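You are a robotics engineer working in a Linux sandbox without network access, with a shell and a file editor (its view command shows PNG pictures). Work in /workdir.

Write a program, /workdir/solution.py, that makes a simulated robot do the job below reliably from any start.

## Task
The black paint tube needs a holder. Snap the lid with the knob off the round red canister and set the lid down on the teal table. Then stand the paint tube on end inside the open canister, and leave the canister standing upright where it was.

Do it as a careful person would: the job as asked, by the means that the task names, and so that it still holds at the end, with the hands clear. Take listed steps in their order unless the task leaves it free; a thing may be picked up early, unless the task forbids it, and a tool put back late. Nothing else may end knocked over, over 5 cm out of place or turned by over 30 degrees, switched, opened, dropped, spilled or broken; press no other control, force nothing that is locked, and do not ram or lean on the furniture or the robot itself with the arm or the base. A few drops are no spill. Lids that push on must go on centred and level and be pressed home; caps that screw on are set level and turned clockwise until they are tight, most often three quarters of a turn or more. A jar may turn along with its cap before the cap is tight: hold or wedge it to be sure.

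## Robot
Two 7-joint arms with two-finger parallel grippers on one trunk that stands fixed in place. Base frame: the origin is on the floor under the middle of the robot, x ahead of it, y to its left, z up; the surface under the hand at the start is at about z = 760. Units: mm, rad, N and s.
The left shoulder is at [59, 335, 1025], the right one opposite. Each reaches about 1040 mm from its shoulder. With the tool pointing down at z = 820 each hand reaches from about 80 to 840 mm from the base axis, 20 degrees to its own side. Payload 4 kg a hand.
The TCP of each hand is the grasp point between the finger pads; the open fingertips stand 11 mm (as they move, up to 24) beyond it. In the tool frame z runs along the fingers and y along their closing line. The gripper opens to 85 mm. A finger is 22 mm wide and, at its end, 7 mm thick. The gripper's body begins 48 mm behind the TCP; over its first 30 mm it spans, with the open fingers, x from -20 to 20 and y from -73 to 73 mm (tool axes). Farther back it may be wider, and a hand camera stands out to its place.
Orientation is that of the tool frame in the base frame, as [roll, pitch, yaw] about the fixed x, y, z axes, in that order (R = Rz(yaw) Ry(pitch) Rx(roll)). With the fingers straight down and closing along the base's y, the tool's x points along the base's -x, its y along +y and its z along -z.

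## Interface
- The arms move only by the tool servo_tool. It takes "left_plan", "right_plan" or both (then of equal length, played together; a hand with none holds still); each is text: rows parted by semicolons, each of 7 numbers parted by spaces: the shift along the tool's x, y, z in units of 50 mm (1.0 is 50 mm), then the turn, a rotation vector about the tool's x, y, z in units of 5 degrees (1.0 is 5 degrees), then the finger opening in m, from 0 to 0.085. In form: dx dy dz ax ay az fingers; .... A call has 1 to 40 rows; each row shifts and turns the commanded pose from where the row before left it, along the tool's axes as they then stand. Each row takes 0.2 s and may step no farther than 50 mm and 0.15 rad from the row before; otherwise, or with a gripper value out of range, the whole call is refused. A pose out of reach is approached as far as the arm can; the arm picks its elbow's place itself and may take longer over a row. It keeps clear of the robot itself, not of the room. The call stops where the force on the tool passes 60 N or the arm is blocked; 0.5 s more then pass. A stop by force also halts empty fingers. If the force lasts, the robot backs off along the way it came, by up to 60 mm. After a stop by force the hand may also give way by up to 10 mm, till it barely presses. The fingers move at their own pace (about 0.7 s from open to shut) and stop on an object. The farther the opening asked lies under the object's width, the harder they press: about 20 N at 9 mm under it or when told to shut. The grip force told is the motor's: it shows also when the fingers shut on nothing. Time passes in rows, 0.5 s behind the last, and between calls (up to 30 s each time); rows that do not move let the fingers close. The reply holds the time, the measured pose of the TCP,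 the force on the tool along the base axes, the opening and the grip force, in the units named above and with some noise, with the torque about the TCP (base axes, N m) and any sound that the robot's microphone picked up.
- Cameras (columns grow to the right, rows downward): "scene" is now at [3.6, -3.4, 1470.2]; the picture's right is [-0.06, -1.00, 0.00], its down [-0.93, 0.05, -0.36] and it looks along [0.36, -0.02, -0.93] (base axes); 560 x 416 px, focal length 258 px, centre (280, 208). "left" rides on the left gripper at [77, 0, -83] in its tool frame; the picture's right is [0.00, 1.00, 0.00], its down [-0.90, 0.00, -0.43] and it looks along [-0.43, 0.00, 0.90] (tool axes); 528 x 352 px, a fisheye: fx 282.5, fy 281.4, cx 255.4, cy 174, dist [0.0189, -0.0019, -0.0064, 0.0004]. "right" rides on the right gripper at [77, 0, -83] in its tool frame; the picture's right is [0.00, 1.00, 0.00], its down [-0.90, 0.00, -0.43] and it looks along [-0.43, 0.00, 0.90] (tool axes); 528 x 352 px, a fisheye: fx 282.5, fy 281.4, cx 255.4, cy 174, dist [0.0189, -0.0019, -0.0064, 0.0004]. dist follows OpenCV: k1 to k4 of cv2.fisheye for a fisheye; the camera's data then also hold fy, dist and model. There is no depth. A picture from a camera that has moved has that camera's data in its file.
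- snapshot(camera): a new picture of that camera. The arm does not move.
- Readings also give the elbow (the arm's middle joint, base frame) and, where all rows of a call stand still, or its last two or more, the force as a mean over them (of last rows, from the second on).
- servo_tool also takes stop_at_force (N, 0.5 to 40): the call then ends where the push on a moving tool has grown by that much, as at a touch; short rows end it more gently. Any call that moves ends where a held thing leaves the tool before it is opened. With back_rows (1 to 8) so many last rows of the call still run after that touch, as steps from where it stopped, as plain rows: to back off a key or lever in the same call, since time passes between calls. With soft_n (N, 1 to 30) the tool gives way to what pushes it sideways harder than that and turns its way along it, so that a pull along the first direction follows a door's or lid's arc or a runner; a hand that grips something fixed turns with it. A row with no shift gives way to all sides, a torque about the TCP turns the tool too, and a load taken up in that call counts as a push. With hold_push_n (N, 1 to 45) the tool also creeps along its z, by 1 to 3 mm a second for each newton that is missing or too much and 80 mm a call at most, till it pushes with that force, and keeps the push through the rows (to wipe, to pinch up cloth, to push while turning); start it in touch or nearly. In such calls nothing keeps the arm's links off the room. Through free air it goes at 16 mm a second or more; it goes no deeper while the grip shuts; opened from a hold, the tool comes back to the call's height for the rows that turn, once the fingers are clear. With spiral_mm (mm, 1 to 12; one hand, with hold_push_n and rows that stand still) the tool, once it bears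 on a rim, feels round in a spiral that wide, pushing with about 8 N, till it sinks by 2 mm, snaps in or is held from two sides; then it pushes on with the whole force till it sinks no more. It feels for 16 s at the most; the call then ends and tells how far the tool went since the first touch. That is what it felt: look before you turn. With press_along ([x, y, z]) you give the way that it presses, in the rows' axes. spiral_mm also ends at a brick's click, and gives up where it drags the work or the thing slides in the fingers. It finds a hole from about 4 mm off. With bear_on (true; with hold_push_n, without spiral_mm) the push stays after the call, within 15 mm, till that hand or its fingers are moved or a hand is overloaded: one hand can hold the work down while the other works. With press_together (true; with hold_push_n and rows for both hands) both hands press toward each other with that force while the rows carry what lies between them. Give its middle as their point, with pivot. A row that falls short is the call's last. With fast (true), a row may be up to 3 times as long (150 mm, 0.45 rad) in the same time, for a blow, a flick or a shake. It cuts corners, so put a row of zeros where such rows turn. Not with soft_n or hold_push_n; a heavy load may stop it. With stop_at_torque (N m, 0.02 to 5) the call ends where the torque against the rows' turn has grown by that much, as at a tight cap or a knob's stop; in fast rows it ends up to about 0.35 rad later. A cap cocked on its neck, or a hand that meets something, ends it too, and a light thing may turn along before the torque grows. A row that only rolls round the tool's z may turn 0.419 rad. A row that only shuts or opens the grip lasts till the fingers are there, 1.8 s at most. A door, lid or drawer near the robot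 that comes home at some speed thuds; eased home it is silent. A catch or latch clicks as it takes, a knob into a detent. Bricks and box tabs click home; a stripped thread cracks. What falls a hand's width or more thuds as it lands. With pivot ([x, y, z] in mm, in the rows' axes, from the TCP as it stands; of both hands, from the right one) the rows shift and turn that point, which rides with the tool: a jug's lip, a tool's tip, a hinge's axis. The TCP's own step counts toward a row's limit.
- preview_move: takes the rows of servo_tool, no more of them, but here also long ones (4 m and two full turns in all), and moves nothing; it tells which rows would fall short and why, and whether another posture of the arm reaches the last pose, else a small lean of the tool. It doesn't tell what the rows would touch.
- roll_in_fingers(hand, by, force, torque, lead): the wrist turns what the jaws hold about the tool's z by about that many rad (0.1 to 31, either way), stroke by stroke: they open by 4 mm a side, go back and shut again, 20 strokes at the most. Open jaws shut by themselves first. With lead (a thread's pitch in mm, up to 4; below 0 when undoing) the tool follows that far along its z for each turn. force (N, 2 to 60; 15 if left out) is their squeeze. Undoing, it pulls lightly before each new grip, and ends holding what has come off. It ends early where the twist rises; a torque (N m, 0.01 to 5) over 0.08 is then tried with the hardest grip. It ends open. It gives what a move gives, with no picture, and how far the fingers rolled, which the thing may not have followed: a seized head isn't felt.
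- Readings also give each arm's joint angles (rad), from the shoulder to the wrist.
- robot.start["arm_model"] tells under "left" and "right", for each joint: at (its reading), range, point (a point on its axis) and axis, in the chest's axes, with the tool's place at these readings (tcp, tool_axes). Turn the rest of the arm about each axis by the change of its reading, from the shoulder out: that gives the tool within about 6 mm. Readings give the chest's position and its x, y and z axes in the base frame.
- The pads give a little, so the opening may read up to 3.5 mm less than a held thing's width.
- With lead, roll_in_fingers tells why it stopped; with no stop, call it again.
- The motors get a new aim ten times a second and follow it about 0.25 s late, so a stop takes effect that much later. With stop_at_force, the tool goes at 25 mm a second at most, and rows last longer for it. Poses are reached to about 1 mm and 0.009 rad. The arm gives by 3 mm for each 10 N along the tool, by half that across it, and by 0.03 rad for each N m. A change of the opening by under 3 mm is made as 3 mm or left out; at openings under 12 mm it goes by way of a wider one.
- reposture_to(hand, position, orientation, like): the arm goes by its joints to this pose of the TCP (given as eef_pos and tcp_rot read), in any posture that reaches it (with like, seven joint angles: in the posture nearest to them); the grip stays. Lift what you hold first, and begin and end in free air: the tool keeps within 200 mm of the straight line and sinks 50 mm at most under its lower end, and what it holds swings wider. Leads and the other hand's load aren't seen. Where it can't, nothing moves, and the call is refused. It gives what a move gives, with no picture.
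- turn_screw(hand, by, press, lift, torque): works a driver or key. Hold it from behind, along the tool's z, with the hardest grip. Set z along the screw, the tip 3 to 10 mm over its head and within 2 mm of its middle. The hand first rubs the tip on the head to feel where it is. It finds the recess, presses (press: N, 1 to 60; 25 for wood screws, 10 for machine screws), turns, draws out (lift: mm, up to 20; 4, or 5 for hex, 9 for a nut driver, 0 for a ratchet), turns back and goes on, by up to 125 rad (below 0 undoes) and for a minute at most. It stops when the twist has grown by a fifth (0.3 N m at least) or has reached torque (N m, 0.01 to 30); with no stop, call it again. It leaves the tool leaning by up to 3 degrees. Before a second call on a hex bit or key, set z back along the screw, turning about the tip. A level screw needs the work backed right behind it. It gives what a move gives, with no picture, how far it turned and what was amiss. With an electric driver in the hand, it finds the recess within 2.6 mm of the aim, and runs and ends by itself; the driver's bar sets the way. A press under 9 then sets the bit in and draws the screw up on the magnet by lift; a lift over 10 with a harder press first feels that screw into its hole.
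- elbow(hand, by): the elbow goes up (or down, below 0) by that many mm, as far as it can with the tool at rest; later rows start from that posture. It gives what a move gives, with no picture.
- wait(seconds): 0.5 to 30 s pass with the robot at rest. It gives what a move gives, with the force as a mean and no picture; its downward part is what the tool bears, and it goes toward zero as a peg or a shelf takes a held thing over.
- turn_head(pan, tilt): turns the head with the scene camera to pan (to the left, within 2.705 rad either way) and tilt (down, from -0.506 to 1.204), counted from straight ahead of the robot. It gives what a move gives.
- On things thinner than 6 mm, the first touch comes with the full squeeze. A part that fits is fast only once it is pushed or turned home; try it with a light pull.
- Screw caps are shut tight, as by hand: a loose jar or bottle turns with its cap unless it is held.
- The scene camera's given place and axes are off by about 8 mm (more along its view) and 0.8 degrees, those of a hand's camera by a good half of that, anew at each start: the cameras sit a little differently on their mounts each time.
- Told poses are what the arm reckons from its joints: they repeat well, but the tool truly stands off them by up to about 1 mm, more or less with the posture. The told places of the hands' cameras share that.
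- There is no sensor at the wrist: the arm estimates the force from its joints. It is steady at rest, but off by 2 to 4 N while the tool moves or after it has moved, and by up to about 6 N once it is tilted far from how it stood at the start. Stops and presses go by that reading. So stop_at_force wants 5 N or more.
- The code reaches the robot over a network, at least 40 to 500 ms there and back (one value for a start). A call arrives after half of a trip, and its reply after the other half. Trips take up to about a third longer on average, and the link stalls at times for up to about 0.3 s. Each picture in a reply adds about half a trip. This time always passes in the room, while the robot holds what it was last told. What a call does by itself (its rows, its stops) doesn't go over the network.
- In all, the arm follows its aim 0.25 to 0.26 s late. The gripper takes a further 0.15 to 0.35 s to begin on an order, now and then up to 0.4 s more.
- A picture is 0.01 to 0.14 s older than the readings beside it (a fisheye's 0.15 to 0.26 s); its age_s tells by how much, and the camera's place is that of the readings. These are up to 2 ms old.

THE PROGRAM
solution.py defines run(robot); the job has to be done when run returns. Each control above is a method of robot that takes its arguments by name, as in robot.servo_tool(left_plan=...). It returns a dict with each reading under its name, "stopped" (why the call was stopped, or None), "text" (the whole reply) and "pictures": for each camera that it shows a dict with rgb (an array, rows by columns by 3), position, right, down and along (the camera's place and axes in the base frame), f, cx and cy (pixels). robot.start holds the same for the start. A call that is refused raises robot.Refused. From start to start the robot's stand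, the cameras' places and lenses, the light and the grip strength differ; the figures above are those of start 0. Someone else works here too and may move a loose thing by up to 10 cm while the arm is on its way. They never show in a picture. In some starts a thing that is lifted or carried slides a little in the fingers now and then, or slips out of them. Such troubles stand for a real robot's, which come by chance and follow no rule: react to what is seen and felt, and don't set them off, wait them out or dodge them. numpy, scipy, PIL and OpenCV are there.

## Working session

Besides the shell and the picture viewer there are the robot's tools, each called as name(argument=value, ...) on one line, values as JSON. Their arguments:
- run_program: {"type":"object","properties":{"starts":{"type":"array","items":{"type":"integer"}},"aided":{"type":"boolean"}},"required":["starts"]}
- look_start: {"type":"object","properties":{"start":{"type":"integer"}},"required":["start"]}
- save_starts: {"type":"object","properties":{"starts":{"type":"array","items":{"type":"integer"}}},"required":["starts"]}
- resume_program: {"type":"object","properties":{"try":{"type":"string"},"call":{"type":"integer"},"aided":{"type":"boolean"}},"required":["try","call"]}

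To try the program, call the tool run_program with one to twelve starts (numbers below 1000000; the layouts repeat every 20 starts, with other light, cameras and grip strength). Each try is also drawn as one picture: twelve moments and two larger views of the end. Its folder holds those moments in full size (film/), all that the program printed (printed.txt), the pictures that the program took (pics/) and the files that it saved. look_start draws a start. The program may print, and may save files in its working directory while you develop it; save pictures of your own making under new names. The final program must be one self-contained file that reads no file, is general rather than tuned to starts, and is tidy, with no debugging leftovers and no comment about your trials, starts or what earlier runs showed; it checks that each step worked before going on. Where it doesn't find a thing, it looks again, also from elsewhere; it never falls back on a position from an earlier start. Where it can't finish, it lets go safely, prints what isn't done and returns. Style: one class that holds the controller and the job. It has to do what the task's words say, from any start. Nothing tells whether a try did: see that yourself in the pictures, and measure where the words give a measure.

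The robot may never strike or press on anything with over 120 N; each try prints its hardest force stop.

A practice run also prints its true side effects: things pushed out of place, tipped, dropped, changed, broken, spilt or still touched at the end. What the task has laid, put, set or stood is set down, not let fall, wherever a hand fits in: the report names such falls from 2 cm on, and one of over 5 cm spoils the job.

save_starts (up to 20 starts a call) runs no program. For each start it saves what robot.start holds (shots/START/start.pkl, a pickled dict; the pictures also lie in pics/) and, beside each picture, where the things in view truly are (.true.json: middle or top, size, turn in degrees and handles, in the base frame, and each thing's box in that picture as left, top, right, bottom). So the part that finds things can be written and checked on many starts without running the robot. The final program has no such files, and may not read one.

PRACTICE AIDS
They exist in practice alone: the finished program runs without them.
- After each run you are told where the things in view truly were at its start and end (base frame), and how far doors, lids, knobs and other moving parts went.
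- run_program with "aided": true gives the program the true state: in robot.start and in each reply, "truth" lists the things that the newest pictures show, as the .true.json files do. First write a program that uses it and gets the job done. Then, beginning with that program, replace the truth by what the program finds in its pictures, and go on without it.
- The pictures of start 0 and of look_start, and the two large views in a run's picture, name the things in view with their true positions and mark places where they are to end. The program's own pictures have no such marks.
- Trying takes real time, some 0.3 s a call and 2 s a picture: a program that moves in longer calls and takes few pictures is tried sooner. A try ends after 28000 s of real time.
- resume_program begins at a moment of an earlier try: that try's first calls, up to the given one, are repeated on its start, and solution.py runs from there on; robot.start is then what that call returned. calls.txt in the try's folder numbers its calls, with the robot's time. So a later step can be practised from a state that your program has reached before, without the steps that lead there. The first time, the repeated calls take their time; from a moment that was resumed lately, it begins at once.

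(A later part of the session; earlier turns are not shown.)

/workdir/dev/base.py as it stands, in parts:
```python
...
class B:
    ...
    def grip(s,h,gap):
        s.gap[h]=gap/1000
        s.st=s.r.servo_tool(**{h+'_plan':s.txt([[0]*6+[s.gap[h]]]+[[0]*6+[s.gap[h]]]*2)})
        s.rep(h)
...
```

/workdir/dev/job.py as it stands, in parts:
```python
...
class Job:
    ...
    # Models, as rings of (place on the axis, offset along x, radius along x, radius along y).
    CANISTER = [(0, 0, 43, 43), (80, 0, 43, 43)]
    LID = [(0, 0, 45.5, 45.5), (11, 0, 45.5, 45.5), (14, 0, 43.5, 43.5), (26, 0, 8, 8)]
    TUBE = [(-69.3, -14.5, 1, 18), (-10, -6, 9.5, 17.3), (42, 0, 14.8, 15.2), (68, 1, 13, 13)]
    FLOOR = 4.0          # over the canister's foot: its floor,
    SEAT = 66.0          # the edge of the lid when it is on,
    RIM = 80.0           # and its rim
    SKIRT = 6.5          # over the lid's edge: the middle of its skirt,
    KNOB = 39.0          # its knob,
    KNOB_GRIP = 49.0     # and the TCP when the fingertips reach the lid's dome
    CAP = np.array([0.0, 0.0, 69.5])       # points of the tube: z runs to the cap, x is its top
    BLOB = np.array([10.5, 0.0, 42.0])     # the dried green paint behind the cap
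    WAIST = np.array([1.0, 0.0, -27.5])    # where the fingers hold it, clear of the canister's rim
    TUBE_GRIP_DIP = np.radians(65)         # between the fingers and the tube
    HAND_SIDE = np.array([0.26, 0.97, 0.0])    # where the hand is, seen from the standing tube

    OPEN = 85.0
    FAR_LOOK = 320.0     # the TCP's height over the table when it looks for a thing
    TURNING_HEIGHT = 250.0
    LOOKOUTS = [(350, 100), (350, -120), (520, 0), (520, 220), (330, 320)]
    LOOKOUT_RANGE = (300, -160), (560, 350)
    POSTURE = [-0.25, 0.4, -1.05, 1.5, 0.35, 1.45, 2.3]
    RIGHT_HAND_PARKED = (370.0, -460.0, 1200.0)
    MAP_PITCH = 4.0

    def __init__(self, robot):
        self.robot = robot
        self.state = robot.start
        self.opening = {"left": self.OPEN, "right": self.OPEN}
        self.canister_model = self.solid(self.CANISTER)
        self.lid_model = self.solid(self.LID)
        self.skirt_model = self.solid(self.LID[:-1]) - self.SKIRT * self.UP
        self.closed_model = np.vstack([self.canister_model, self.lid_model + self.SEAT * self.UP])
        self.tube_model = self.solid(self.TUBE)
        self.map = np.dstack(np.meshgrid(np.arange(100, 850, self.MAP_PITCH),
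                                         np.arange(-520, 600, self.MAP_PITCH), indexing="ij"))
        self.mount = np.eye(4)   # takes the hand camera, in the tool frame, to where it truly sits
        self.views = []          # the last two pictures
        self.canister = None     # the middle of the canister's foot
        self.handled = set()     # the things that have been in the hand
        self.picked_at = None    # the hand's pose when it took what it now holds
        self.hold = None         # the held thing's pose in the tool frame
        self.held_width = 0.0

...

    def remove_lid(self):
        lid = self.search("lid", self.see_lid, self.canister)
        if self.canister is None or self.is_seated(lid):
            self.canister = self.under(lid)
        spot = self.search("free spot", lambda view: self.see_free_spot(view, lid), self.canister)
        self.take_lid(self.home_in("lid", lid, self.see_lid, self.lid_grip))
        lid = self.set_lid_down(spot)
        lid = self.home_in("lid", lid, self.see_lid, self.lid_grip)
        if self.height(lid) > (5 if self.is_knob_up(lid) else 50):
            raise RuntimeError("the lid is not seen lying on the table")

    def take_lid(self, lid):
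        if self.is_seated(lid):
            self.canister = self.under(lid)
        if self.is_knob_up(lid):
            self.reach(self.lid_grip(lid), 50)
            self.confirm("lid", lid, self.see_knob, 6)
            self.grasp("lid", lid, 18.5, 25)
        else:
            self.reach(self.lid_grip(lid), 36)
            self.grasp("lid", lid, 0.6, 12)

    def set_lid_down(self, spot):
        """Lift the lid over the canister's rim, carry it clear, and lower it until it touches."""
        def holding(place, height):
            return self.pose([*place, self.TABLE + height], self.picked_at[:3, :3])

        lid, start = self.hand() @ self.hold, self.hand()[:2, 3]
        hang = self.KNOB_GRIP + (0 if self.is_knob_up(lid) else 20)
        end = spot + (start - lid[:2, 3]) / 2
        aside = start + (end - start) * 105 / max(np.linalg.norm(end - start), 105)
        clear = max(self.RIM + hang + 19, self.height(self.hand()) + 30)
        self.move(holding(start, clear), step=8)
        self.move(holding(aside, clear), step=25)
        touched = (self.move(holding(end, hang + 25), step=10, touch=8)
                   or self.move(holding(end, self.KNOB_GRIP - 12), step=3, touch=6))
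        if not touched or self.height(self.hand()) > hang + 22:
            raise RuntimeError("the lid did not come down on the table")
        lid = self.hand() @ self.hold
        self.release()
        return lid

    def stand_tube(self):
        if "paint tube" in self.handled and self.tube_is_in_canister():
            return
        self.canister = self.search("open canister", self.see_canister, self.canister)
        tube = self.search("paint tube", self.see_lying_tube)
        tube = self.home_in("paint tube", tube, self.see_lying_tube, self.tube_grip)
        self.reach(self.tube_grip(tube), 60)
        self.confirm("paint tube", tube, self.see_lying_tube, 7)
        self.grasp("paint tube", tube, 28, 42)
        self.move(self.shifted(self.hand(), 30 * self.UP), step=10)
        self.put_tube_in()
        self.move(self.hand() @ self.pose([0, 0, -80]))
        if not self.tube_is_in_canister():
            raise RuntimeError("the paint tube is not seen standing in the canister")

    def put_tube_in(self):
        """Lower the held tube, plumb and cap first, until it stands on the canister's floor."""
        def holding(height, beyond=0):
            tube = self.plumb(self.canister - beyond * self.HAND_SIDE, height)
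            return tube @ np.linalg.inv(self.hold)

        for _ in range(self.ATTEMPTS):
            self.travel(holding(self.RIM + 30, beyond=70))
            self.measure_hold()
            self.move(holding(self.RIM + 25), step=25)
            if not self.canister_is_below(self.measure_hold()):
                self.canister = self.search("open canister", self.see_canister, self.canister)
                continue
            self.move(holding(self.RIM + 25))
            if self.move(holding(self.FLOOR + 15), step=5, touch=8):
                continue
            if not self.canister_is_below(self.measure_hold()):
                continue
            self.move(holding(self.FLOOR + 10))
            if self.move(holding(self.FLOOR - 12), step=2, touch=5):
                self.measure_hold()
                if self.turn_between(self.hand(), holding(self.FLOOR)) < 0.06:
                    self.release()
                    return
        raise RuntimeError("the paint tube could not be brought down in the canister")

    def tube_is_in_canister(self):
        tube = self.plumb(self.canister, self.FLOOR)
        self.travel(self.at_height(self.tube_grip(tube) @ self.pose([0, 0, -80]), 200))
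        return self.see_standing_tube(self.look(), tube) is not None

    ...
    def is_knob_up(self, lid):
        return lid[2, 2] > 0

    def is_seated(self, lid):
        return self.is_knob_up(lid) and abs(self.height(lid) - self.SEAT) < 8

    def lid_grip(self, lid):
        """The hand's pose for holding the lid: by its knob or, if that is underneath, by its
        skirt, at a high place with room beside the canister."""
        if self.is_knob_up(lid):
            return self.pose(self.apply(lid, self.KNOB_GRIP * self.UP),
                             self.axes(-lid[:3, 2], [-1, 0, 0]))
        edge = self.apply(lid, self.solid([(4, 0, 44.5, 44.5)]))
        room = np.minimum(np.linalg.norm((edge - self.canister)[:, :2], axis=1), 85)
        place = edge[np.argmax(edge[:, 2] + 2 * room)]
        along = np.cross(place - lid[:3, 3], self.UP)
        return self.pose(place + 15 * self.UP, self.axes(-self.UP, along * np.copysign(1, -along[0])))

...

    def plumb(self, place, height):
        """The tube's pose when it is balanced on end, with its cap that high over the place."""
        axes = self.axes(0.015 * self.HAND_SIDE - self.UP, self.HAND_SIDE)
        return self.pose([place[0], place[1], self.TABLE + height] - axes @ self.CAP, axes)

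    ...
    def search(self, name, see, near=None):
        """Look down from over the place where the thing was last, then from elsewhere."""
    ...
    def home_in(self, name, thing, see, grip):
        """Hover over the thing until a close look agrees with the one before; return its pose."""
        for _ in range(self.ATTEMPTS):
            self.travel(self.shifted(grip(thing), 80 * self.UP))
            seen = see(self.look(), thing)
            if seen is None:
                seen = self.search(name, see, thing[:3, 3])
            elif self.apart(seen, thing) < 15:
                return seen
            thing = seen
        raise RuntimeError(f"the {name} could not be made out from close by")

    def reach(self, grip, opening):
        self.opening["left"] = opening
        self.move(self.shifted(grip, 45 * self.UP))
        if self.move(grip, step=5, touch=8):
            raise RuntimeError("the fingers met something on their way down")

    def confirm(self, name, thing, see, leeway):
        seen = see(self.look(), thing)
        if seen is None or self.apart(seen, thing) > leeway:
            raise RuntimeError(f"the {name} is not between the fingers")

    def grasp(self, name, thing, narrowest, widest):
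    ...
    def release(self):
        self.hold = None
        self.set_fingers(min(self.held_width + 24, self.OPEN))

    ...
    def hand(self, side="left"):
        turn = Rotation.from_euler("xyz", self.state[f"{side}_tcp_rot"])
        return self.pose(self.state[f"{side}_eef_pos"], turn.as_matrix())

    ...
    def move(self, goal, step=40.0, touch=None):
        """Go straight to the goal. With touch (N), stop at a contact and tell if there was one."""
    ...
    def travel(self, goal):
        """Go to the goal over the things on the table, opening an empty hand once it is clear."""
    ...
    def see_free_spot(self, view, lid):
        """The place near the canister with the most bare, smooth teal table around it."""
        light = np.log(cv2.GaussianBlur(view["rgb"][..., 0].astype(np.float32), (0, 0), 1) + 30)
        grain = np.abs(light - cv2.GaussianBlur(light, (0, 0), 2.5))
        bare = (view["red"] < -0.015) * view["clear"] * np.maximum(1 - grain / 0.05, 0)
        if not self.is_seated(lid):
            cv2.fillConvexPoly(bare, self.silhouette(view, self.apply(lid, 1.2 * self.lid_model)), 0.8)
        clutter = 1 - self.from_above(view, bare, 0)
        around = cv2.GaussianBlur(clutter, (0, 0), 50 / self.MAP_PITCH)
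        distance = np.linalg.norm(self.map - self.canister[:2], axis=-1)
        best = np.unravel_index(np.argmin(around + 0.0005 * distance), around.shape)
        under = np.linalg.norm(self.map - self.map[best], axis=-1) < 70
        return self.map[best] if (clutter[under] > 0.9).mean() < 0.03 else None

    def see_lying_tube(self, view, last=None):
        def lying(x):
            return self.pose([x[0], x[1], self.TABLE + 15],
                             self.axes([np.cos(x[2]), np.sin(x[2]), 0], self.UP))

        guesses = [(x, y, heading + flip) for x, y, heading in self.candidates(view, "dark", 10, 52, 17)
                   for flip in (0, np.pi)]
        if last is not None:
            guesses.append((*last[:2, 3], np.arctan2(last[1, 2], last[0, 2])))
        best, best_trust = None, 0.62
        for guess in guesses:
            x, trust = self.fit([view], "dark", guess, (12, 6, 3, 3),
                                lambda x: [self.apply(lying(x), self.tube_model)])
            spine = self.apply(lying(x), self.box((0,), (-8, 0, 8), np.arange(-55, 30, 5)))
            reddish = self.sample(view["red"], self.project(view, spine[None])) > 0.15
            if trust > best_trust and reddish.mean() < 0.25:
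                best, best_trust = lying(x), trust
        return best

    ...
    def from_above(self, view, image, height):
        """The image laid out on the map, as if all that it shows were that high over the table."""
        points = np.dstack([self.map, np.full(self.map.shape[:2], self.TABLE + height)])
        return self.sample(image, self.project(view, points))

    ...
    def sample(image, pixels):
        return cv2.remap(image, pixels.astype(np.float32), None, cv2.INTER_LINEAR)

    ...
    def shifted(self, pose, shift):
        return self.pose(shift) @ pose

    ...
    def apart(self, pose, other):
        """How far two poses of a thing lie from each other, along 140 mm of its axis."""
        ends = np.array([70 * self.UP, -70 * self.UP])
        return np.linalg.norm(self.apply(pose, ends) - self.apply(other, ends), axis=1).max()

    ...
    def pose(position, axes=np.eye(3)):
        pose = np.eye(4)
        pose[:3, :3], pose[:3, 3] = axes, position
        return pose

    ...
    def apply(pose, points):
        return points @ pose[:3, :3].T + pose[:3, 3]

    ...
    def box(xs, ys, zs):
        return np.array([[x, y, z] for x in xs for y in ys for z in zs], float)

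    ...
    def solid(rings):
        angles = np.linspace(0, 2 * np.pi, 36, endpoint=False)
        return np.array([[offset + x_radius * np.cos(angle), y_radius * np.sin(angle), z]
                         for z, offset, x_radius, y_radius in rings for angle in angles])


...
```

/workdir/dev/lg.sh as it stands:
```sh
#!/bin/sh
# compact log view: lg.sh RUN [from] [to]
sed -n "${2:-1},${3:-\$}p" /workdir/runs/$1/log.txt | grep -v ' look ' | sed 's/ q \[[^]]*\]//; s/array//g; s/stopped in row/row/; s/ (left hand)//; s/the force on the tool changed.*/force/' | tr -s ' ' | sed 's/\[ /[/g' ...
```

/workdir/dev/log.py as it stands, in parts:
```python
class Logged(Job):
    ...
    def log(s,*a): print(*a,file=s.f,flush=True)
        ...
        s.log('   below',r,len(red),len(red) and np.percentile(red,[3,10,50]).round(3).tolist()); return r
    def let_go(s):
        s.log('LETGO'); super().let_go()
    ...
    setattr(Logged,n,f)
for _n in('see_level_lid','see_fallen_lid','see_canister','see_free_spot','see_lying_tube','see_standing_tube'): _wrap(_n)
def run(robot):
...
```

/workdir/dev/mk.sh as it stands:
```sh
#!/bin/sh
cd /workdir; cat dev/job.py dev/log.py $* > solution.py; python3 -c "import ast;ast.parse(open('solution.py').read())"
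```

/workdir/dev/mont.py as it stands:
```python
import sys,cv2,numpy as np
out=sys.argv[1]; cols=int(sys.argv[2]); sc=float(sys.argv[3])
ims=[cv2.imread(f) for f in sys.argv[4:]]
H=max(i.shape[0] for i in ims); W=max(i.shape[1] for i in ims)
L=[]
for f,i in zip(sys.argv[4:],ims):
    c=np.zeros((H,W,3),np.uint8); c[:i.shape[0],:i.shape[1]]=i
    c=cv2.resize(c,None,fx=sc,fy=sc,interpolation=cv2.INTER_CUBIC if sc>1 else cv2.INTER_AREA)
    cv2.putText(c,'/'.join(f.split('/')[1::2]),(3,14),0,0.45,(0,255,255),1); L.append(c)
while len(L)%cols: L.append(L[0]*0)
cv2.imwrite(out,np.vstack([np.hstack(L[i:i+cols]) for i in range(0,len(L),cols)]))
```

```bash
cd /workdir; python3 - <<'E'
s=open('dev/job.py').read()
def rep(a,b,n=1):
    global s
    assert s.count(a)==n,(a,s.count(a)); s=s.replace(a,b)
def between(a,b,new):
    global s
    i=s.index(a); j=s.index(b,i); s=s[:i]+new+s[j:]
rep('''        self.views = []          # the last two pictures
''','''        self.views = []          # the last two pictures
        self.bare = None         # on the map: 1 where the table is bare, 0 where it is not
''')
between('    def remove_lid(self):','    def set_lid_down','''    def remove_lid(self):
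        lid = self.search("lid", self.see_lid, self.canister)
        if self.canister is None or self.is_seated(lid):
            self.canister = self.under(lid)
        spot = self.search("free spot", lambda view: self.see_free_spot(view, lid), lid[:3, 3])
        lid = self.home_in("lid", lid, self.see_lid, self.lid_grip)
        if self.is_on_table(lid) and self.crowding(self.lid_grip(lid)) > 0.03:
            print("The lid is left where it fell on the table: the hand has no room there.")
            return
        self.take_lid(lid)
        lid = self.set_lid_down(spot)
        if not self.is_on_table(self.home_in("lid", lid, self.see_lid, self.lid_grip)):
            raise RuntimeError("the lid is not seen lying on the table")

    def take_lid(self, lid):
        if self.is_seated(lid):
            self.canister = self.under(lid)
        if self.is_knob_up(lid):
            self.reach(self.lid_grip(lid), 50)
            self.confirm("lid", lid, self.see_knob, 6)
            self.grasp("lid", lid, 18.5, 25)
        else:
            self.reach(self.lid_grip(lid), 36)
            self.grasp("lid", lid, 0.6, 12)

''')
between('    def stand_tube(self):','    def put_tube_in','''    def stand_tube(self):
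        if "paint tube" in self.handled and self.tube_is_in_canister():
            return
        self.canister = self.search("open canister", self.see_canister, self.canister)
        tube = self.take_tube()
        if self.points_at_arm(tube):
            self.lay_tube_ahead(tube)
            self.take_tube()
        self.put_tube_in()
        self.move(self.hand() @ self.pose([0, 0, -80]))
        if not self.tube_is_in_canister():
            raise RuntimeError("the paint tube is not seen standing in the canister")

    def take_tube(self):
        """Pick the tube up and tell how it lay."""
        tube = self.search("paint tube", self.see_lying_tube)
        tube = self.home_in("paint tube", tube, self.see_lying_tube, self.tube_grip)
        self.reach(self.tube_grip(tube), 60)
        self.confirm("paint tube", tube, self.see_lying_tube, 7)
        self.grasp("paint tube", tube, 28, 42)
        self.move(self.shifted(self.hand(), 30 * self.UP), step=10)
        return tube

    def lay_tube_ahead(self, tube):
        """Lay the held tube down again, turned so that the arm reaches the slanted grip."""
        goal = self.pose(tube[:3, 3], self.axes([1, -0.3, 0], self.UP)) @ np.linalg.inv(self.hold)
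        self.travel(self.shifted(goal, 35 * self.UP))
        if not self.move(self.shifted(goal, -10 * self.UP), step=3, touch=6):
            raise RuntimeError("the paint tube did not come down on the table")
        self.release()

''')
between('    def lid_grip(self, lid):','    def plumb','''    def is_on_table(self, lid):
        lowest = self.apply(lid, np.vstack([self.lid_model, self.KNOB_TOP * self.UP]))[:, 2].min()
        ring = lid[:3, 3] + self.solid([(0, 0, 65, 65)])
        return lowest < self.TABLE + 8 and self.share_not_bare(ring) < 0.65

    def crowding(self, grip):
        """How much of the table under the gripper is taken by other things."""
        outline = self.box(np.arange(-24, 25, 4), np.arange(-68, 69, 4), (0,))
        return self.share_not_bare(self.apply(grip, outline))

    def share_not_bare(self, points):
        cells = (points[None, :, :2] - self.map[0, 0]) / self.MAP_PITCH
        return np.mean(self.sample(self.bare, cells[..., ::-1]) < 0.1)

    def lid_grip(self, lid):
        """The hand's pose for holding the lid, turned to where it has most room: by the knob or,
        if that is underneath, by the skirt where it is plumb."""
        grips = []
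        for yaw in np.radians(np.arange(-30, 150, 10)):
            back = [-np.cos(yaw), -np.sin(yaw), 0]
            if self.is_knob_up(lid):
                knob = self.apply(lid, self.KNOB_GRIP * self.UP)
                grips.append((self.pose(knob, self.axes(-lid[:3, 2], back)), 0.02 * abs(yaw)))
                continue
            axes = self.axes(-self.UP, back)
            across = self.axes(lid[:3, 2], axes[:, 1])[:, 0]
            grips += [(self.pose(lid[:3, 3] + side * across + 13.5 * self.UP, axes),
                       0.02 * abs(yaw) + 5 * across[2] ** 2) for side in (-44.5, 44.5)]
        if self.is_seated(lid):
            return min(grips, key=lambda grip: grip[1])[0]
        return min(grips, key=lambda grip: grip[1] + self.crowding(grip[0]))[0]

    def points_at_arm(self, tube):
        towards = self.SHOULDER - tube[:2, 3]
        return tube[:2, 2] @ towards > 0.05 * np.linalg.norm(towards)

    def tube_grip(self, tube):
        """The hand's pose for holding the tube: slanted, so that the hand is clear of the table
        when the tube lies and clear of the canister when it stands; straight down where the
        slant would take the wrist out of reach."""
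        dip = np.pi / 2 if self.points_at_arm(tube) else self.TUBE_GRIP_DIP
        axes = self.axes([-np.sin(dip), 0, np.cos(dip)], [0, 0, -1])
        return tube @ self.pose(self.WAIST - 12.5 * axes[:, 2], axes)

''')
rep('''    KNOB = 39.0          # its knob,
''','''    KNOB = 39.0          # its knob,
    KNOB_TOP = 44.0      # the knob's top,
''')
rep('''    OPEN = 85.0
''','''    OPEN = 85.0
    SHOULDER = np.array([59.0, 335.0])
''')
rep("elif self.apart(seen, thing) < 15:","elif self.apart(grip(seen), grip(thing)) < 18:")
rep('''        """How far two poses of a thing lie from each other, along 140 mm of its axis."""
        ends = np.array([70 * self.UP, -70 * self.UP])
''','''        """How far two poses lie from each other, within 70 mm along their axes."""
        ends = 70 * np.vstack([np.eye(3), -np.eye(3)])
''')
between('        clutter = 1 - self.from_above(view, bare, 0)','    def see_lying_tube','''        self.bare = self.from_above(view, bare, 0)
        room = cv2.GaussianBlur(self.bare, (0, 0), 50 / self.MAP_PITCH)
        distance = np.linalg.norm(self.map - self.canister[:2], axis=-1)
        spot = self.map[np.unravel_index(np.argmax(room - 0.0005 * distance), room.shape)]
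        under = self.map[np.linalg.norm(self.map - spot, axis=-1) < 70]
        return spot if self.share_not_bare(under) < 0.03 else None

''')
open('dev/job.py','w').write(s)
s=open('dev/log.py').read()
rep("    def let_go(s):","""    def take_lid(s,lid):
        g=s.lid_grip(lid); s.log('   take',g[:3,3],'yaw',round(np.degrees(np.arctan2(-g[1,0],-g[0,0]))),'crowd',round(s.crowding(g),3),'ontable',s.is_on_table(lid)); super().take_lid(lid)
    def see_free_spot(s,view,lid):
        r=super().see_free_spot(view,lid); cv2.imwrite(f'bare{s.n}.png',(255*s.bare[::-1,::-1]).astype(np.uint8)); s.log('   spot',r); return r
    def let_go(s):""")
rep("'see_free_spot',","")
open('dev/log.py','w').write(s)
E
cat dev/x3.py; grep -n 'left the tool' runs/024_start35/calls.txt | cut -c1-100; sed -n 17,26p runs/024_start35/calls.txt | cut -c1-150;  sed -n 54,59p runs/024_start35/calls.txt | cut -c1-150; sed -n 78,84p runs/024_start35/calls.txt | cut -c1-150; sh dev/mk.sh
```

```text
class X(Logged):
    def get_ready(s):
        super().get_ready()
        s.handled.add('lid'); s.canister=np.array([*s.known['canister'][:2],760.])
def run(robot): X(robot).run()
17 26.1 s servo_tool
18 27.2 s wait
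19 28.2 s servo_tool
20 29.0 s servo_tool
21 31.1 s servo_tool
22 32.7 s reposture_to
23 32.8 s snapshot
24 34.7 s reposture_to
25 34.8 s snapshot
26 37.9 s reposture_to
54 79.5 s snapshot
55 81.3 s servo_tool
56 82.1 s servo_tool
57 82.2 s snapshot
58 84.7 s servo_tool
59 85.7 s servo_tool
78 113.8 s servo_tool
79 113.8 s snapshot
80 116.9 s servo_tool
81 118.0 s servo_tool
82 119.2 s servo_tool
83 120.1 s servo_tool
84 122.1 s servo_tool
```

run_program(starts=[35,21,19,23,34], aided=true)

```text
start 35: the program ran to its end; ended at 82 s after 55 calls; force stops 0; side effects: none; picture: runs/026_start35/film.png
truly, at the start (base frame, mm): canister middle [370.0, 110.0, 800.0], turned 90.0 degrees; paint tube middle [329.0, -140.0, 775.0], turned 160.0 degrees; box lid middle [570.0, 350.0, 857.0], turned 102.0 degrees; lid middle [370.0, 110.0, 848.0], turned 90.0 degrees; stapler arm middle [369.0, 331.0, 801.0], turned to -0.0 degrees (shut 0.0, open 9.0); gift box middle [570.0, 350.0, 808.0], turned 102.0 degrees; stapler middle [370.0, 330.0, 776.0], turned 110.0 degrees; craft kit in cellophane middle [535.0, -81.0, 765.0], turned 66.0 degrees; craft kit in cellophane middle [554.0, -208.0, 768.0], turned 68.0 degrees; disc sander plug middle [432.0, 600.0, 845.0], turned 90.0 degrees; paper gift bag middle [462.0, -514.0, 874.0]; paper gift bag middle [558.0, -506.0, 874.0]; craft kit in cellophane middle [691.0, -127.0, 771.0], turned 66.0 degrees; disc sander cord middle [593.0, 572.0, 768.0]; craft kit in cellophane middle [677.0, -270.0, 773.0], turned 75.0 degrees
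truly, at the end (base frame, mm): canister middle [370.0, 110.0, 800.0], turned 90.0 degrees; paint tube middle [368.0, 110.0, 833.0], turned -123.0 degrees; oval tin top [370.0, 110.0, 764.0], turned 90.0 degrees; stapler arm middle [369.0, 331.0, 801.0], turned to -0.0 degrees (shut 0.0, open 9.0); lid middle [547.0, 164.0, 782.0], turned 90.0 degrees; stapler middle [370.0, 330.0, 776.0], turned 110.0 degrees; box lid middle [570.0, 350.0, 857.0], turned 102.0 degrees; gift box middle [570.0, 350.0, 808.0], turned 102.0 degrees; paper gift bag middle [462.0, -514.0, 874.0]; paper gift bag middle [558.0, -506.0, 874.0]; paper gift bag middle [484.0, -647.0, 874.0]; craft kit in cellophane middle [535.0, -81.0, 765.0], turned 66.0 degrees; paper gift bag middle [558.0, -639.0, 874.0]; paper gift bag middle [637.0, -508.0, 874.0]; disc sander plug middle [432.0, 600.0, 845.0], turned 90.0 degrees
truly, parts that move: stapler arm turns from 0 (shut) to 9 (open) degrees: -0 at the start, -0 to -0 on the way, -0 at the end
Done: the lid lies on the table and the paint tube stands in the canister.

start 21: the program ran to its end; ended at 78 s after 55 calls; force stops 0; side effects: none; picture: runs/026_start21/film.png
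truly, at the start (base frame, mm): canister middle [420.0, 110.0, 800.0], turned 90.0 degrees; paint tube middle [379.0, -140.0, 775.0], turned 160.0 degrees; box lid middle [620.0, 350.0, 857.0], turned 102.0 degrees; stapler arm middle [419.0, 331.0, 801.0], turned to -0.0 degrees (shut 0.0, open 9.0); lid middle [420.0, 110.0, 848.0], turned 90.0 degrees; stapler middle [420.0, 330.0, 776.0], turned 110.0 degrees; gift box middle [620.0, 350.0, 808.0], turned 102.0 degrees; disc sander plug middle [482.0, 600.0, 845.0], turned 90.0 degrees; craft kit in cellophane middle [585.0, -81.0, 765.0], turned 66.0 degrees; craft kit in cellophane middle [604.0, -208.0, 768.0], turned 68.0 degrees
truly, at the end (base frame, mm): canister middle [420.0, 111.0, 800.0], turned 90.0 degrees; paint tube middle [421.0, 114.0, 833.0], turned -116.0 degrees; oval tin top [420.0, 111.0, 764.0], turned 90.0 degrees; stapler arm middle [419.0, 331.0, 801.0], turned to -0.0 degrees (shut 0.0, open 9.0); lid middle [596.0, 160.0, 782.0], turned 90.0 degrees; stapler middle [420.0, 330.0, 776.0], turned 110.0 degrees; box lid middle [620.0, 350.0, 857.0], turned 102.0 degrees; gift box middle [620.0, 350.0, 808.0], turned 102.0 degrees; paper gift bag middle [512.0, -514.0, 874.0]; craft kit in cellophane middle [585.0, -81.0, 765.0], turned 66.0 degrees; paper gift bag middle [608.0, -506.0, 874.0]; paper gift bag middle [534.0, -647.0, 874.0]; paper gift bag middle [608.0, -639.0, 874.0]
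truly, parts that move: stapler arm turns from 0 (shut) to 9 (open) degrees: -0 at the start, -0 to -0 on the way, -0 at the end
Done: the lid lies on the table and the paint tube stands in the canister.

start 19: the program ran to its end; ended at 80 s after 55 calls; force stops 0; side effects: none; picture: runs/026_start19/film.png
truly, at the start (base frame, mm): canister middle [320.0, 110.0, 800.0], turned 90.0 degrees; paint tube middle [279.0, -140.0, 775.0], turned 160.0 degrees; lid middle [320.0, 110.0, 848.0], turned 90.0 degrees; box lid middle [520.0, 350.0, 857.0], turned 102.0 degrees; stapler arm middle [320.0, 331.0, 801.0], turned to -0.0 degrees (shut 0.0, open 9.0); craft kit in cellophane middle [485.0, -81.0, 765.0], turned 66.0 degrees; gift box middle [520.0, 350.0, 808.0], turned 102.0 degrees; craft kit in cellophane middle [504.0, -208.0, 768.0], turned 68.0 degrees; stapler middle [320.0, 330.0, 776.0], turned 110.0 degrees; craft kit in cellophane middle [641.0, -127.0, 771.0], turned 66.0 degrees; craft kit in cellophane middle [627.0, -270.0, 773.0], turned 75.0 degrees
truly, at the end (base frame, mm): canister middle [320.0, 109.0, 800.0], turned 90.0 degrees; paint tube middle [318.0, 110.0, 833.0], turned -125.0 degrees; oval tin top [320.0, 109.0, 764.0], turned 90.0 degrees; stapler arm middle [320.0, 331.0, 801.0], turned to -0.0 degrees (shut 0.0, open 9.0); lid middle [494.0, 160.0, 782.0], turned 90.0 degrees; stapler middle [320.0, 330.0, 776.0], turned 110.0 degrees; box lid middle [520.0, 350.0, 857.0], turned 102.0 degrees; gift box middle [520.0, 350.0, 808.0], turned 102.0 degrees; paper gift bag middle [411.0, -514.0, 874.0]; paper gift bag middle [508.0, -507.0, 874.0]; paper gift bag middle [434.0, -648.0, 874.0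]; paper gift bag middle [587.0, -509.0, 874.0]; paper gift bag middle [508.0, -640.0, 874.0]; craft kit in cellophane middle [485.0, -81.0, 765.0], turned 66.0 degrees; disc sander plug middle [382.0, 600.0, 845.0], turned 90.0 degrees; paper gift bag middle [583.0, -643.0, 874.0]
truly, parts that move: stapler arm turns from 0 (shut) to 9 (open) degrees: -0 at the start, -0 to -0 on the way, -0 at the end
Done: the lid lies on the table and the paint tube stands in the canister.

start 23: the program ran to its end; ended at 113 s after 61 calls; force stops 0; side effects: none; picture: runs/026_start23/film.png
truly, at the start (base frame, mm): canister middle [320.0, 110.0, 800.0], turned 90.0 degrees; paint tube middle [279.0, -140.0, 775.0], turned 160.0 degrees; box lid middle [520.0, 350.0, 857.0], turned 102.0 degrees; gift box middle [520.0, 350.0, 808.0], turned 102.0 degrees; craft kit in cellophane middle [485.0, -81.0, 765.0], turned 66.0 degrees; stapler arm middle [320.0, 331.0, 801.0], turned to -0.0 degrees (shut 0.0, open 9.0); lid middle [320.0, 110.0, 848.0], turned 90.0 degrees; craft kit in cellophane middle [504.0, -208.0, 768.0], turned 68.0 degrees; stapler middle [320.0, 330.0, 776.0], turned 110.0 degrees; craft kit in cellophane middle [641.0, -127.0, 771.0], turned 66.0 degrees; disc sander plug middle [382.0, 600.0, 845.0], turned 90.0 degrees; craft kit in cellophane middle [627.0, -270.0, 773.0], turned 75.0 degrees; disc sander cord middle [543.0, 572.0, 768.0]; paper gift bag middle [508.0, -507.0, 874.0]
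truly, at the end (base frame, mm): canister middle [319.0, 109.0, 800.0], turned 90.0 degrees; paint tube middle [317.0, 110.0, 833.0], turned -121.0 degrees; oval tin top [319.0, 109.0, 764.0], turned 90.0 degrees; stapler arm middle [320.0, 331.0, 801.0], turned to -0.0 degrees (shut 0.0, open 9.0); lid middle [495.0, 156.0, 782.0], turned 90.0 degrees; stapler middle [320.0, 330.0, 776.0], turned 110.0 degrees; box lid middle [520.0, 350.0, 857.0], turned 102.0 degrees; gift box middle [520.0, 350.0, 808.0], turned 102.0 degrees; paper gift bag middle [411.0, -514.0, 874.0]; paper gift bag middle [508.0, -507.0, 874.0]; paper gift bag middle [434.0, -648.0, 874.0]; paper gift bag middle [587.0, -509.0, 874.0]; craft kit in cellophane middle [485.0, -81.0, 765.0], turned 66.0 degrees; paper gift bag middle [508.0, -640.0, 874.0]; disc sander plug middle [382.0, 600.0, 845.0], turned 90.0 degrees; paper gift bag middle [583.0, -643.0, 874.0]
truly, parts that move: stapler arm turns from 0 (shut) to 9 (open) degrees: -0 at the start, -0 to -0 on the way, -0 at the end
Done: the lid lies on the table and the paint tube stands in the canister.

start 34: the program ran to its end; ended at 85 s after 55 calls; force stops 0; side effects: none; picture: runs/026_start34/film.png
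truly, at the start (base frame, mm): canister middle [320.0, 110.0, 800.0], turned 90.0 degrees; paint tube middle [279.0, -140.0, 775.0], turned 160.0 degrees; box lid middle [520.0, 350.0, 857.0], turned 102.0 degrees; craft kit in cellophane middle [485.0, -81.0, 765.0], turned 66.0 degrees; gift box middle [520.0, 350.0, 808.0], turned 102.0 degrees; craft kit in cellophane middle [504.0, -208.0, 768.0], turned 68.0 degrees; lid middle [320.0, 110.0, 848.0], turned 90.0 degrees; stapler arm middle [320.0, 331.0, 801.0], turned to -0.0 degrees (shut 0.0, open 9.0); stapler middle [320.0, 330.0, 776.0], turned 110.0 degrees; craft kit in cellophane middle [641.0, -127.0, 771.0], turned 66.0 degrees; craft kit in cellophane middle [627.0, -270.0, 773.0], turned 75.0 degrees; paper gift bag middle [508.0, -507.0, 874.0]; paper gift bag middle [411.0, -514.0, 874.0]; disc sander plug middle [382.0, 600.0, 845.0], turned 90.0 degrees; paper gift bag middle [587.0, -509.0, 874.0]
truly, at the end (base frame, mm): canister middle [320.0, 110.0, 800.0], turned 90.0 degrees; paint tube middle [324.0, 113.0, 833.0], turned -122.0 degrees; oval tin top [320.0, 110.0, 764.0], turned 90.0 degrees; stapler arm middle [320.0, 331.0, 801.0], turned to -0.0 degrees (shut 0.0, open 9.0); lid middle [496.0, 164.0, 782.0], turned 90.0 degrees; stapler middle [320.0, 330.0, 776.0], turned 110.0 degrees; box lid middle [520.0, 350.0, 857.0], turned 102.0 degrees; gift box middle [520.0, 350.0, 808.0], turned 102.0 degrees; paper gift bag middle [411.0, -514.0, 874.0]; paper gift bag middle [508.0, -507.0, 874.0]; paper gift bag middle [434.0, -648.0, 874.0]; paper gift bag middle [587.0, -509.0, 874.0]; paper gift bag middle [508.0, -640.0, 874.0]; craft kit in cellophane middle [485.0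, -81.0, 765.0], turned 66.0 degrees; disc sander plug middle [382.0, 600.0, 845.0], turned 90.0 degrees; paper gift bag middle [583.0, -643.0, 874.0]
truly, parts that move: stapler arm turns from 0 (shut) to 9 (open) degrees: -0 at the start, -0 to -0 on the way, -0 at the end
Done: the lid lies on the table and the paint tube stands in the canister.
```

```bash
cd /workdir; sh dev/lg.sh 026_start23 | sed -n 6,26p; grep -n wait runs/024_start35/calls.txt; sh dev/mk.sh dev/x3.py
```

```text
t=1.4 play [459.7 290.6 1051.9] [0.0, 0.0, -1.0] gap 85.2 
t=5.5 play [459.6 290.7 1051.9] [0.0, 0.0, -1.0] gap 85.2 
t=12.9 repo [349.8 99.8 1080.2] [-0.0, -0.0, -1.0] gap 85.2 
t=14.1 repo [349.7 99.7 1080.2] [-0.0, -0.0, -1.0] gap 85.2 
 see_level_lid (([319.8, 108.5, 826. ]), ([0. , 0. , 57.3]), 0.0)
t=15.7 repo [320. 108.3 1080.2] [0.0, -0.0, -1.0] gap 85.2 
 spot [496. 156.]
t=17.6 play [318.4 109.3 954.3] [-0.0, -0.0, -1.0] gap 85.2 
 see_level_lid (([320.4, 108.7, 826. ]), ([0. , 0. , 57.3]), 0.0)
 take [320.4 108.7 875. ] yaw 0 crowd 0.723 ontable False
t=19.6 play [320.6 108.3 920.3] [-0.0, -0.0, -1.0] gap 50.4 
t=22.3 play [321.4 108.6 875.2] [-0.0, -0.0, -1.0] gap 50.4 
t=24.5 play [321.4 108.7 876.5] [0.0, -0.0, -1.0] gap 20.4 
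 TRUE canister [320. 108. 800. 0. 90.]
 TRUE lid [320. 108. 848. 0. 90.]
t=26.0 play [320.9 108.2 907.1] [0.0, -0.0, -1.0] gap 20.4 ['heard: pop']
 TRUE canister [319. 109. 800. 0. 90.]
 TRUE lid [319. 108. 878. 0. 90.]
t=27.7 play [423.5 136.9 907.9] [-0.0, -0.0, -1.0] gap 20.4 
 TRUE lid [422. 137. 879. 0. 90.]
t=32.6 play [496.6 155.3 834.6] [-0.0, 0.0, -1.0] gap 20.4 
18:18 27.2 s wait
45:45 68.1 s wait
66:66 96.4 s wait
99:99 152.5 s wait
```

resume_program(try="024_start35", call=21, aided=true)

```text
start 35: the program ran to its end; ended at 845 s after 438 calls; force stops 0; side effects: none; picture: runs/027_start35/film.png
truly, at the start (base frame, mm): canister middle [370.0, 110.0, 800.0], turned 90.0 degrees; paint tube middle [329.0, -140.0, 775.0], turned 160.0 degrees; box lid middle [570.0, 350.0, 857.0], turned 102.0 degrees; lid middle [370.0, 110.0, 848.0], turned 90.0 degrees; stapler arm middle [369.0, 331.0, 801.0], turned to -0.0 degrees (shut 0.0, open 9.0); gift box middle [570.0, 350.0, 808.0], turned 102.0 degrees; stapler middle [370.0, 330.0, 776.0], turned 110.0 degrees; craft kit in cellophane middle [535.0, -81.0, 765.0], turned 66.0 degrees; craft kit in cellophane middle [554.0, -208.0, 768.0], turned 68.0 degrees; disc sander plug middle [432.0, 600.0, 845.0], turned 90.0 degrees; paper gift bag middle [462.0, -514.0, 874.0]; paper gift bag middle [558.0, -506.0, 874.0]; craft kit in cellophane middle [691.0, -127.0, 771.0], turned 66.0 degrees; disc sander cord middle [593.0, 572.0, 768.0]; craft kit in cellophane middle [677.0, -270.0, 773.0], turned 75.0 degrees
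truly, at the end (base frame, mm): canister middle [370.0, 110.0, 800.0], turned 90.0 degrees; paint tube middle [368.0, 110.0, 833.0], turned -119.0 degrees; oval tin top [370.0, 110.0, 764.0], turned 90.0 degrees; stapler arm middle [369.0, 331.0, 801.0], turned to -0.0 degrees (shut 0.0, open 9.0); lid middle [464.0, 289.0, 782.0], turned -130.0 degrees; stapler middle [370.0, 330.0, 776.0], turned 110.0 degrees; box lid middle [570.0, 350.0, 857.0], turned 102.0 degrees; gift box middle [570.0, 351.0, 808.0], turned 102.0 degrees; paper gift bag middle [462.0, -514.0, 874.0]; paper gift bag middle [558.0, -506.0, 874.0]; paper gift bag middle [484.0, -647.0, 874.0]; craft kit in cellophane middle [535.0, -81.0, 765.0], turned 66.0 degrees; paper gift bag middle [558.0, -639.0, 874.0]; paper gift bag middle [637.0, -508.0, 874.0]; disc sander plug middle [432.0, 600.0, 845.0], turned 90.0 degrees
truly, parts that move: stapler arm turns from 0 (shut) to 9 (open) degrees: -0 at the start, -0 to -0 on the way, -0 at the end
Setback: the lid could not be made out from close by
Setback: the lid could not be made out from close by
Setback: the lid could not be made out from close by
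Setback: the lid could not be made out from close by
Setback: the lid could not be made out from close by
Setback: the lid could not be made out from close by
Not done: setting the lid on the table.
```

```bash
cd /workdir; sh dev/lg.sh 026_start23 | sed -n 27,44p; echo; sh dev/lg.sh 027_start35 | grep -v -e level_lid -e TRUE | sed -n 3,48p; ls runs/027_start35/pics | grep left.png | head -14 | tr '\n' ' '; ls runs/027_start35/*.png
```

```text
 TRUE lid [495. 155. 806. 0. 90.]
t=35.6 play [496.3 156.4 810.6] [0.0, -0.0, -1.0] gap 20.4 ['row 11: force
 TRUE lid [495. 156. 782. 0. 90.]
t=38.7 play [496.4 156.4 810.6] [0.0, -0.0, -1.0] gap 44.0 
t=40.3 play [496. 156.6 950.5] [0.0, -0.0, -1.0] gap 44.0 
t=41.8 play [495.5 155.7 949.3] [-0.0, 0.01, -1.0] gap 85.2 
t=42.9 play [495.5 156.9 888.5] [0.0, 0.0, -1.0] gap 85.2 
 see_level_lid (([494.9, 155.8, 760. ]), ([0. , 0. , 57.3]), 0.0)
t=44.9 play [495.3 156.6 1010.8] [0.0, -0.0, -1.0] gap 85.2 
t=46.7 repo [320. 108.4 1080.2] [0.0, -0.0, -1.0] gap 85.2 
 see_canister [317.9 107.4 760. ]
t=48.3 repo [349.6 100.1 1079.6] [-0.0, 0.0, -1.0] gap 85.2 
 see_lying_tube (([277.7, -141.3, 775. ]), ([-50.2, 27.7, 0. ]), 151.1)
t=59.8 repo [301.1 -154.4 1010.1] [0.0, -0.0, -1.0] gap 85.2 
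t=60.9 play [302.1 -154.4 950.2] [-0.0, 0.0, -1.0] gap 85.2 
t=62.2 play [302.8 -154.8 867.5] [-0.0, 0.0, -1.0] gap 85.2 
 see_lying_tube (([283.7, -139.5, 775. ]), ([53.8, -19.8, 0. ]), -20.2)
t=64.9 play [302.4 -153.9 1010.9] [-0.0, 0.0, -1.0] gap 85.2 

t=34.3 repo [349.6 100.3 1080. ] [0.0, 0.0, -1.0] gap 84.7 
t=35.4 repo [369.4 110.2 1080.2] [0.0, 0.0, -1.0] gap 84.7 
 see_fallen_lid None
t=37.8 repo [349.8 100.4 1080.1] [0.0, 0.0, -1.0] gap 84.7 
 see_fallen_lid None
t=41.8 repo [350. -120.4 1078.9] [0.0, 0.0, -1.0] gap 84.7 
 see_fallen_lid None
t=45.3 repo [520.2 0.8 1080.4] [0.0, -0.0, -1.0] gap 84.7 
 see_fallen_lid None
t=49.7 repo [520. 220.9 1080.4] [-0.0, -0.0, -1.0] gap 84.7 
 see_fallen_lid (([454.3, 296.5, 784. ]), ([5.4, 30.3, 48.3]), 79.9)
t=53.5 repo [453.9 296.2 1080.4] [0.0, 0.0, -1.0] gap 84.7 
 spot [456. 184.]
t=55.4 play [459.3 322.4 949.1] [-0.09, -0.53, -0.84] gap 84.7 
t=56.4 play [458. 322.4 905.8] [-0.1, -0.53, -0.84] gap 84.7 
 see_fallen_lid (([465.2, 301.5, 800.2]), ([-5.4, -31.3, -47.7]), -99.8)
t=59.3 play [458.5 322.2 1010.7] [-0.1, -0.53, -0.84] gap 84.7 
t=63.0 repo [505.9 283.1 1010.1] [0.0, -0.0, -1.0] gap 84.7 
t=64.0 play [504.3 284.4 950. ] [0.0, -0.0, -1.0] gap 84.7 
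t=64.9 play [505.7 283.3 900.4] [-0.01, 0.0, -1.0] gap 84.7 
 see_fallen_lid None
t=67.3 play [504.9 282.9 1010.9] [-0.0, 0.0, -1.0] gap 84.7 
t=70.8 repo [465.3 301.3 1080.2] [-0.0, 0.0, -1.0] gap 84.7 
 see_fallen_lid None
t=74.8 repo [349.6 99.6 1080.3] [-0.0, 0.0, -1.0] gap 84.7 
 see_fallen_lid None
t=78.8 repo [349.4 -120.2 1079.5] [-0.0, -0.0, -1.0] gap 84.7 
 see_fallen_lid None
t=82.4 repo [520.3 0.1 1080. ] [-0.01, 0.0, -1.0] gap 84.7 
 see_fallen_lid None
t=86.8 repo [520.2 220.3 1080.4] [-0.0, 0.0, -1.0] gap 84.7 
 see_fallen_lid (([465.3, 300.5, 794.5]), ([-5.8, -30.3, -48.3]), -100.8)
t=91.7 repo [505.2 282.3 1010.3] [-0.0, 0.0, -1.0] gap 84.7 
t=92.9 play [505.4 281.9 949.8] [-0.0, 0.0, -1.0] gap 84.7 
t=93.8 play [505. 281.5 894.9] [0.01, 0.0, -1.0] gap 84.7 
 see_fallen_lid None
t=96.4 play [505.3 282.8 1010.8] [0.01, -0.0, -1.0] gap 84.7 
t=100.0 repo [465.5 300.9 1080.1] [0.0, -0.0, -1.0] gap 84.7 
 see_fallen_lid None
t=103.9 repo [349.7 99.6 1080. ] [0.0, -0.0, -1.0] gap 84.7 
 see_fallen_lid None
t=107.8 repo [349.8 -120.2 1079.1] [-0.0, -0.0, -1.0] gap 84.7 
 see_fallen_lid None
t=111.4 repo [520.1 -0.1 1080. ] [-0.0, 0.0, -1.0] gap 84.7 
 see_fallen_lid None
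t=115.8 repo [520.2 220.2 1080.3] [-0.0, -0.0, -1.0] gap 84.7 
031_left.png 033_left.png 035_left.png 038_left.png 040_left.png 043_left.png 045_left.png 049_left.png 055_left.png 059_left.png 061_left.png 064_left.png 066_left.png 069_left.png runs/027_start35/bare116.png
runs/027_start35/bare135.png
runs/027_start35/bare34.png
runs/027_start35/bare56.png
runs/027_start35/bare7.png
runs/027_start35/bare82.png
runs/027_start35/film.png
```

```bash
cd /workdir; R=runs/027_start35; python3 dev/mont.py v/a.png 3 0.9 $R/pics/033_left.png $R/pics/043_left.png $R/pics/045_left.png $R/pics/049_left.png $R/pics/055_left.png $R/bare7.png
```

```text
(no output)
```

View /workdir/v/a.png

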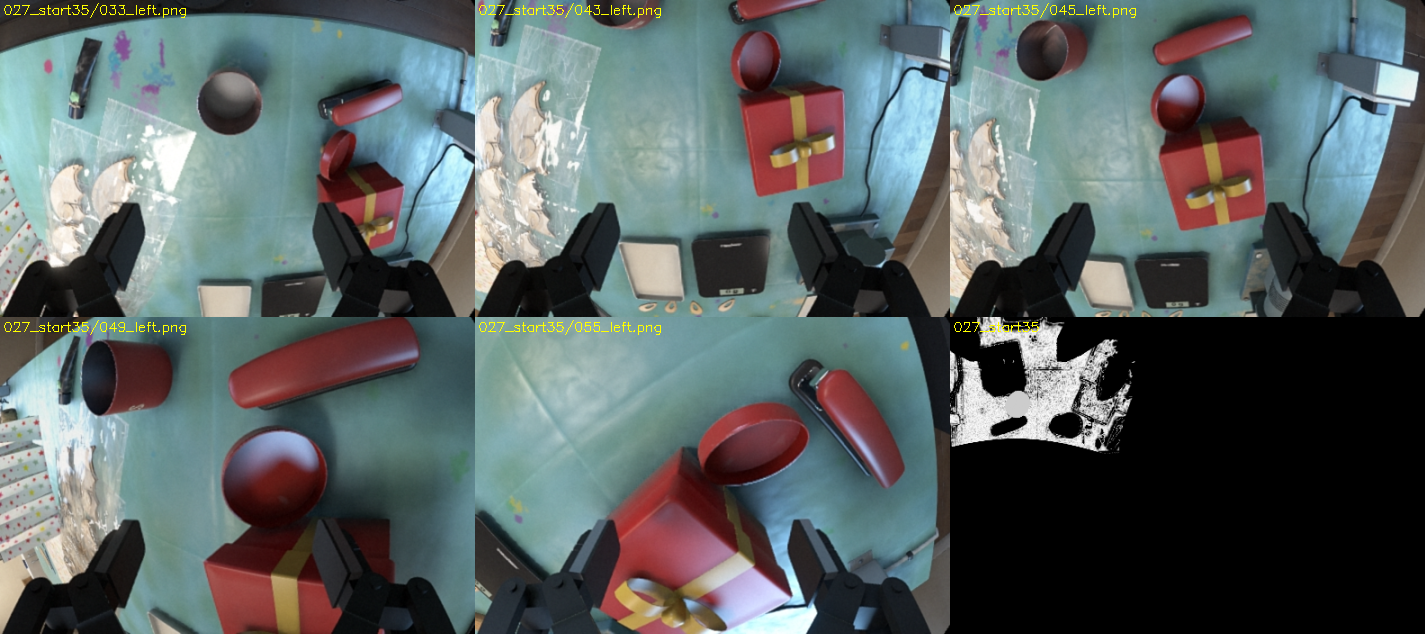

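```bash
cd /workdir; sh dev/lg.sh 016_start23 | grep -A6 'left the tool' | head -12; cat > dev/x6.py <<'E'
class X(Logged):
    def get_ready(s):
        super().get_ready()
        s.handled.add('lid'); s.canister=np.array([*s.known['canister'][:2],760.])
    def remove_lid(s): pass
def run(robot): X(robot).run()
E
sh dev/mk.sh dev/x6.py
```

```text
t=51.8 play [416.8 135.7 910.1] [0.0, -0.0, -1.0] gap 0.0 ['row 4: the held thing left the tool; the commanded pose is now the measured one']
 TRUE lid [415. 89. 782. 0. 80.]
```

resume_program(try="016_start23", call=33, aided=true)

```text
start 23: the program ran to its end; ended at 124 s after 41 calls; force stops 0; side effects: none; picture: runs/028_start23/film.png
truly, at the start (base frame, mm): canister middle [320.0, 110.0, 800.0], turned 90.0 degrees; paint tube middle [279.0, -140.0, 775.0], turned 160.0 degrees; box lid middle [520.0, 350.0, 857.0], turned 102.0 degrees; gift box middle [520.0, 350.0, 808.0], turned 102.0 degrees; craft kit in cellophane middle [485.0, -81.0, 765.0], turned 66.0 degrees; stapler arm middle [320.0, 331.0, 801.0], turned to -0.0 degrees (shut 0.0, open 9.0); lid middle [320.0, 110.0, 848.0], turned 90.0 degrees; craft kit in cellophane middle [504.0, -208.0, 768.0], turned 68.0 degrees; stapler middle [320.0, 330.0, 776.0], turned 110.0 degrees; craft kit in cellophane middle [641.0, -127.0, 771.0], turned 66.0 degrees; disc sander plug middle [382.0, 600.0, 845.0], turned 90.0 degrees; craft kit in cellophane middle [627.0, -270.0, 773.0], turned 75.0 degrees; disc sander cord middle [543.0, 572.0, 768.0]; paper gift bag middle [508.0, -507.0, 874.0]
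truly, at the end (base frame, mm): canister middle [320.0, 109.0, 800.0], turned 90.0 degrees; paint tube middle [318.0, 107.0, 833.0], turned -123.0 degrees; oval tin top [320.0, 109.0, 764.0], turned 90.0 degrees; stapler arm middle [320.0, 331.0, 801.0], turned to -0.0 degrees (shut 0.0, open 9.0); lid middle [415.0, 89.0, 782.0], turned 80.0 degrees; stapler middle [320.0, 330.0, 776.0], turned 110.0 degrees; box lid middle [520.0, 350.0, 857.0], turned 102.0 degrees; gift box middle [520.0, 350.0, 808.0], turned 102.0 degrees; paper gift bag middle [411.0, -514.0, 874.0]; paper gift bag middle [508.0, -507.0, 874.0]; paper gift bag middle [434.0, -648.0, 874.0]; paper gift bag middle [587.0, -509.0, 874.0]; paper gift bag middle [508.0, -640.0, 874.0]; craft kit in cellophane middle [485.0, -83.0, 765.0], turned 67.0 degrees; disc sander plug middle [382.0, 600.0, 845.0], turned 90.0 degrees; paper gift bag middle [583.0, -643.0, 874.0]
truly, parts that move: stapler arm turns from 0 (shut) to 9 (open) degrees: -0 at the start, -0 to -0 on the way, -0 at the end
Done: the lid lies on the table and the paint tube stands in the canister.
```

```bash
cd /workdir; python3 - <<'E'
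s=open('dev/job.py').read()
def rep(a,b,n=1):
    global s
    assert s.count(a)==n,(a,s.count(a)); s=s.replace(a,b)
rep('''        lid = self.home_in("lid", lid, self.see_lid, self.lid_grip)
        if self.is_on_table(lid) and self.crowding(self.lid_grip(lid)) > 0.03:
''','''        if not self.is_hemmed_in(lid):
            lid = self.home_in("lid", lid, self.see_lid, self.lid_grip)
        if self.is_hemmed_in(lid):
''')
rep('''    def crowding(self, grip):''','''    def is_hemmed_in(self, lid):
        return self.is_on_table(lid) and self.crowding(self.lid_grip(lid)) > 0.03

    def crowding(self, grip):''')
rep('''        tube = self.search("paint tube", self.see_lying_tube)
''','''        tube = self.search("paint tube", self.see_lying_tube)
        tube = self.search("paint tube", self.see_lying_tube, tube[:3, 3])
''')
open('dev/job.py','w').write(s)
E
cat > dev/x3.py <<'E'
class X(Logged):
    def get_ready(s):
        super().get_ready()
        s.handled.add('lid'); s.canister=np.array([*s.known['canister'][:2],760.])
    def stand_tube(s): pass
def run(robot): X(robot).run()
E
sh dev/mk.sh dev/x3.py
```

```text
(no output)
```

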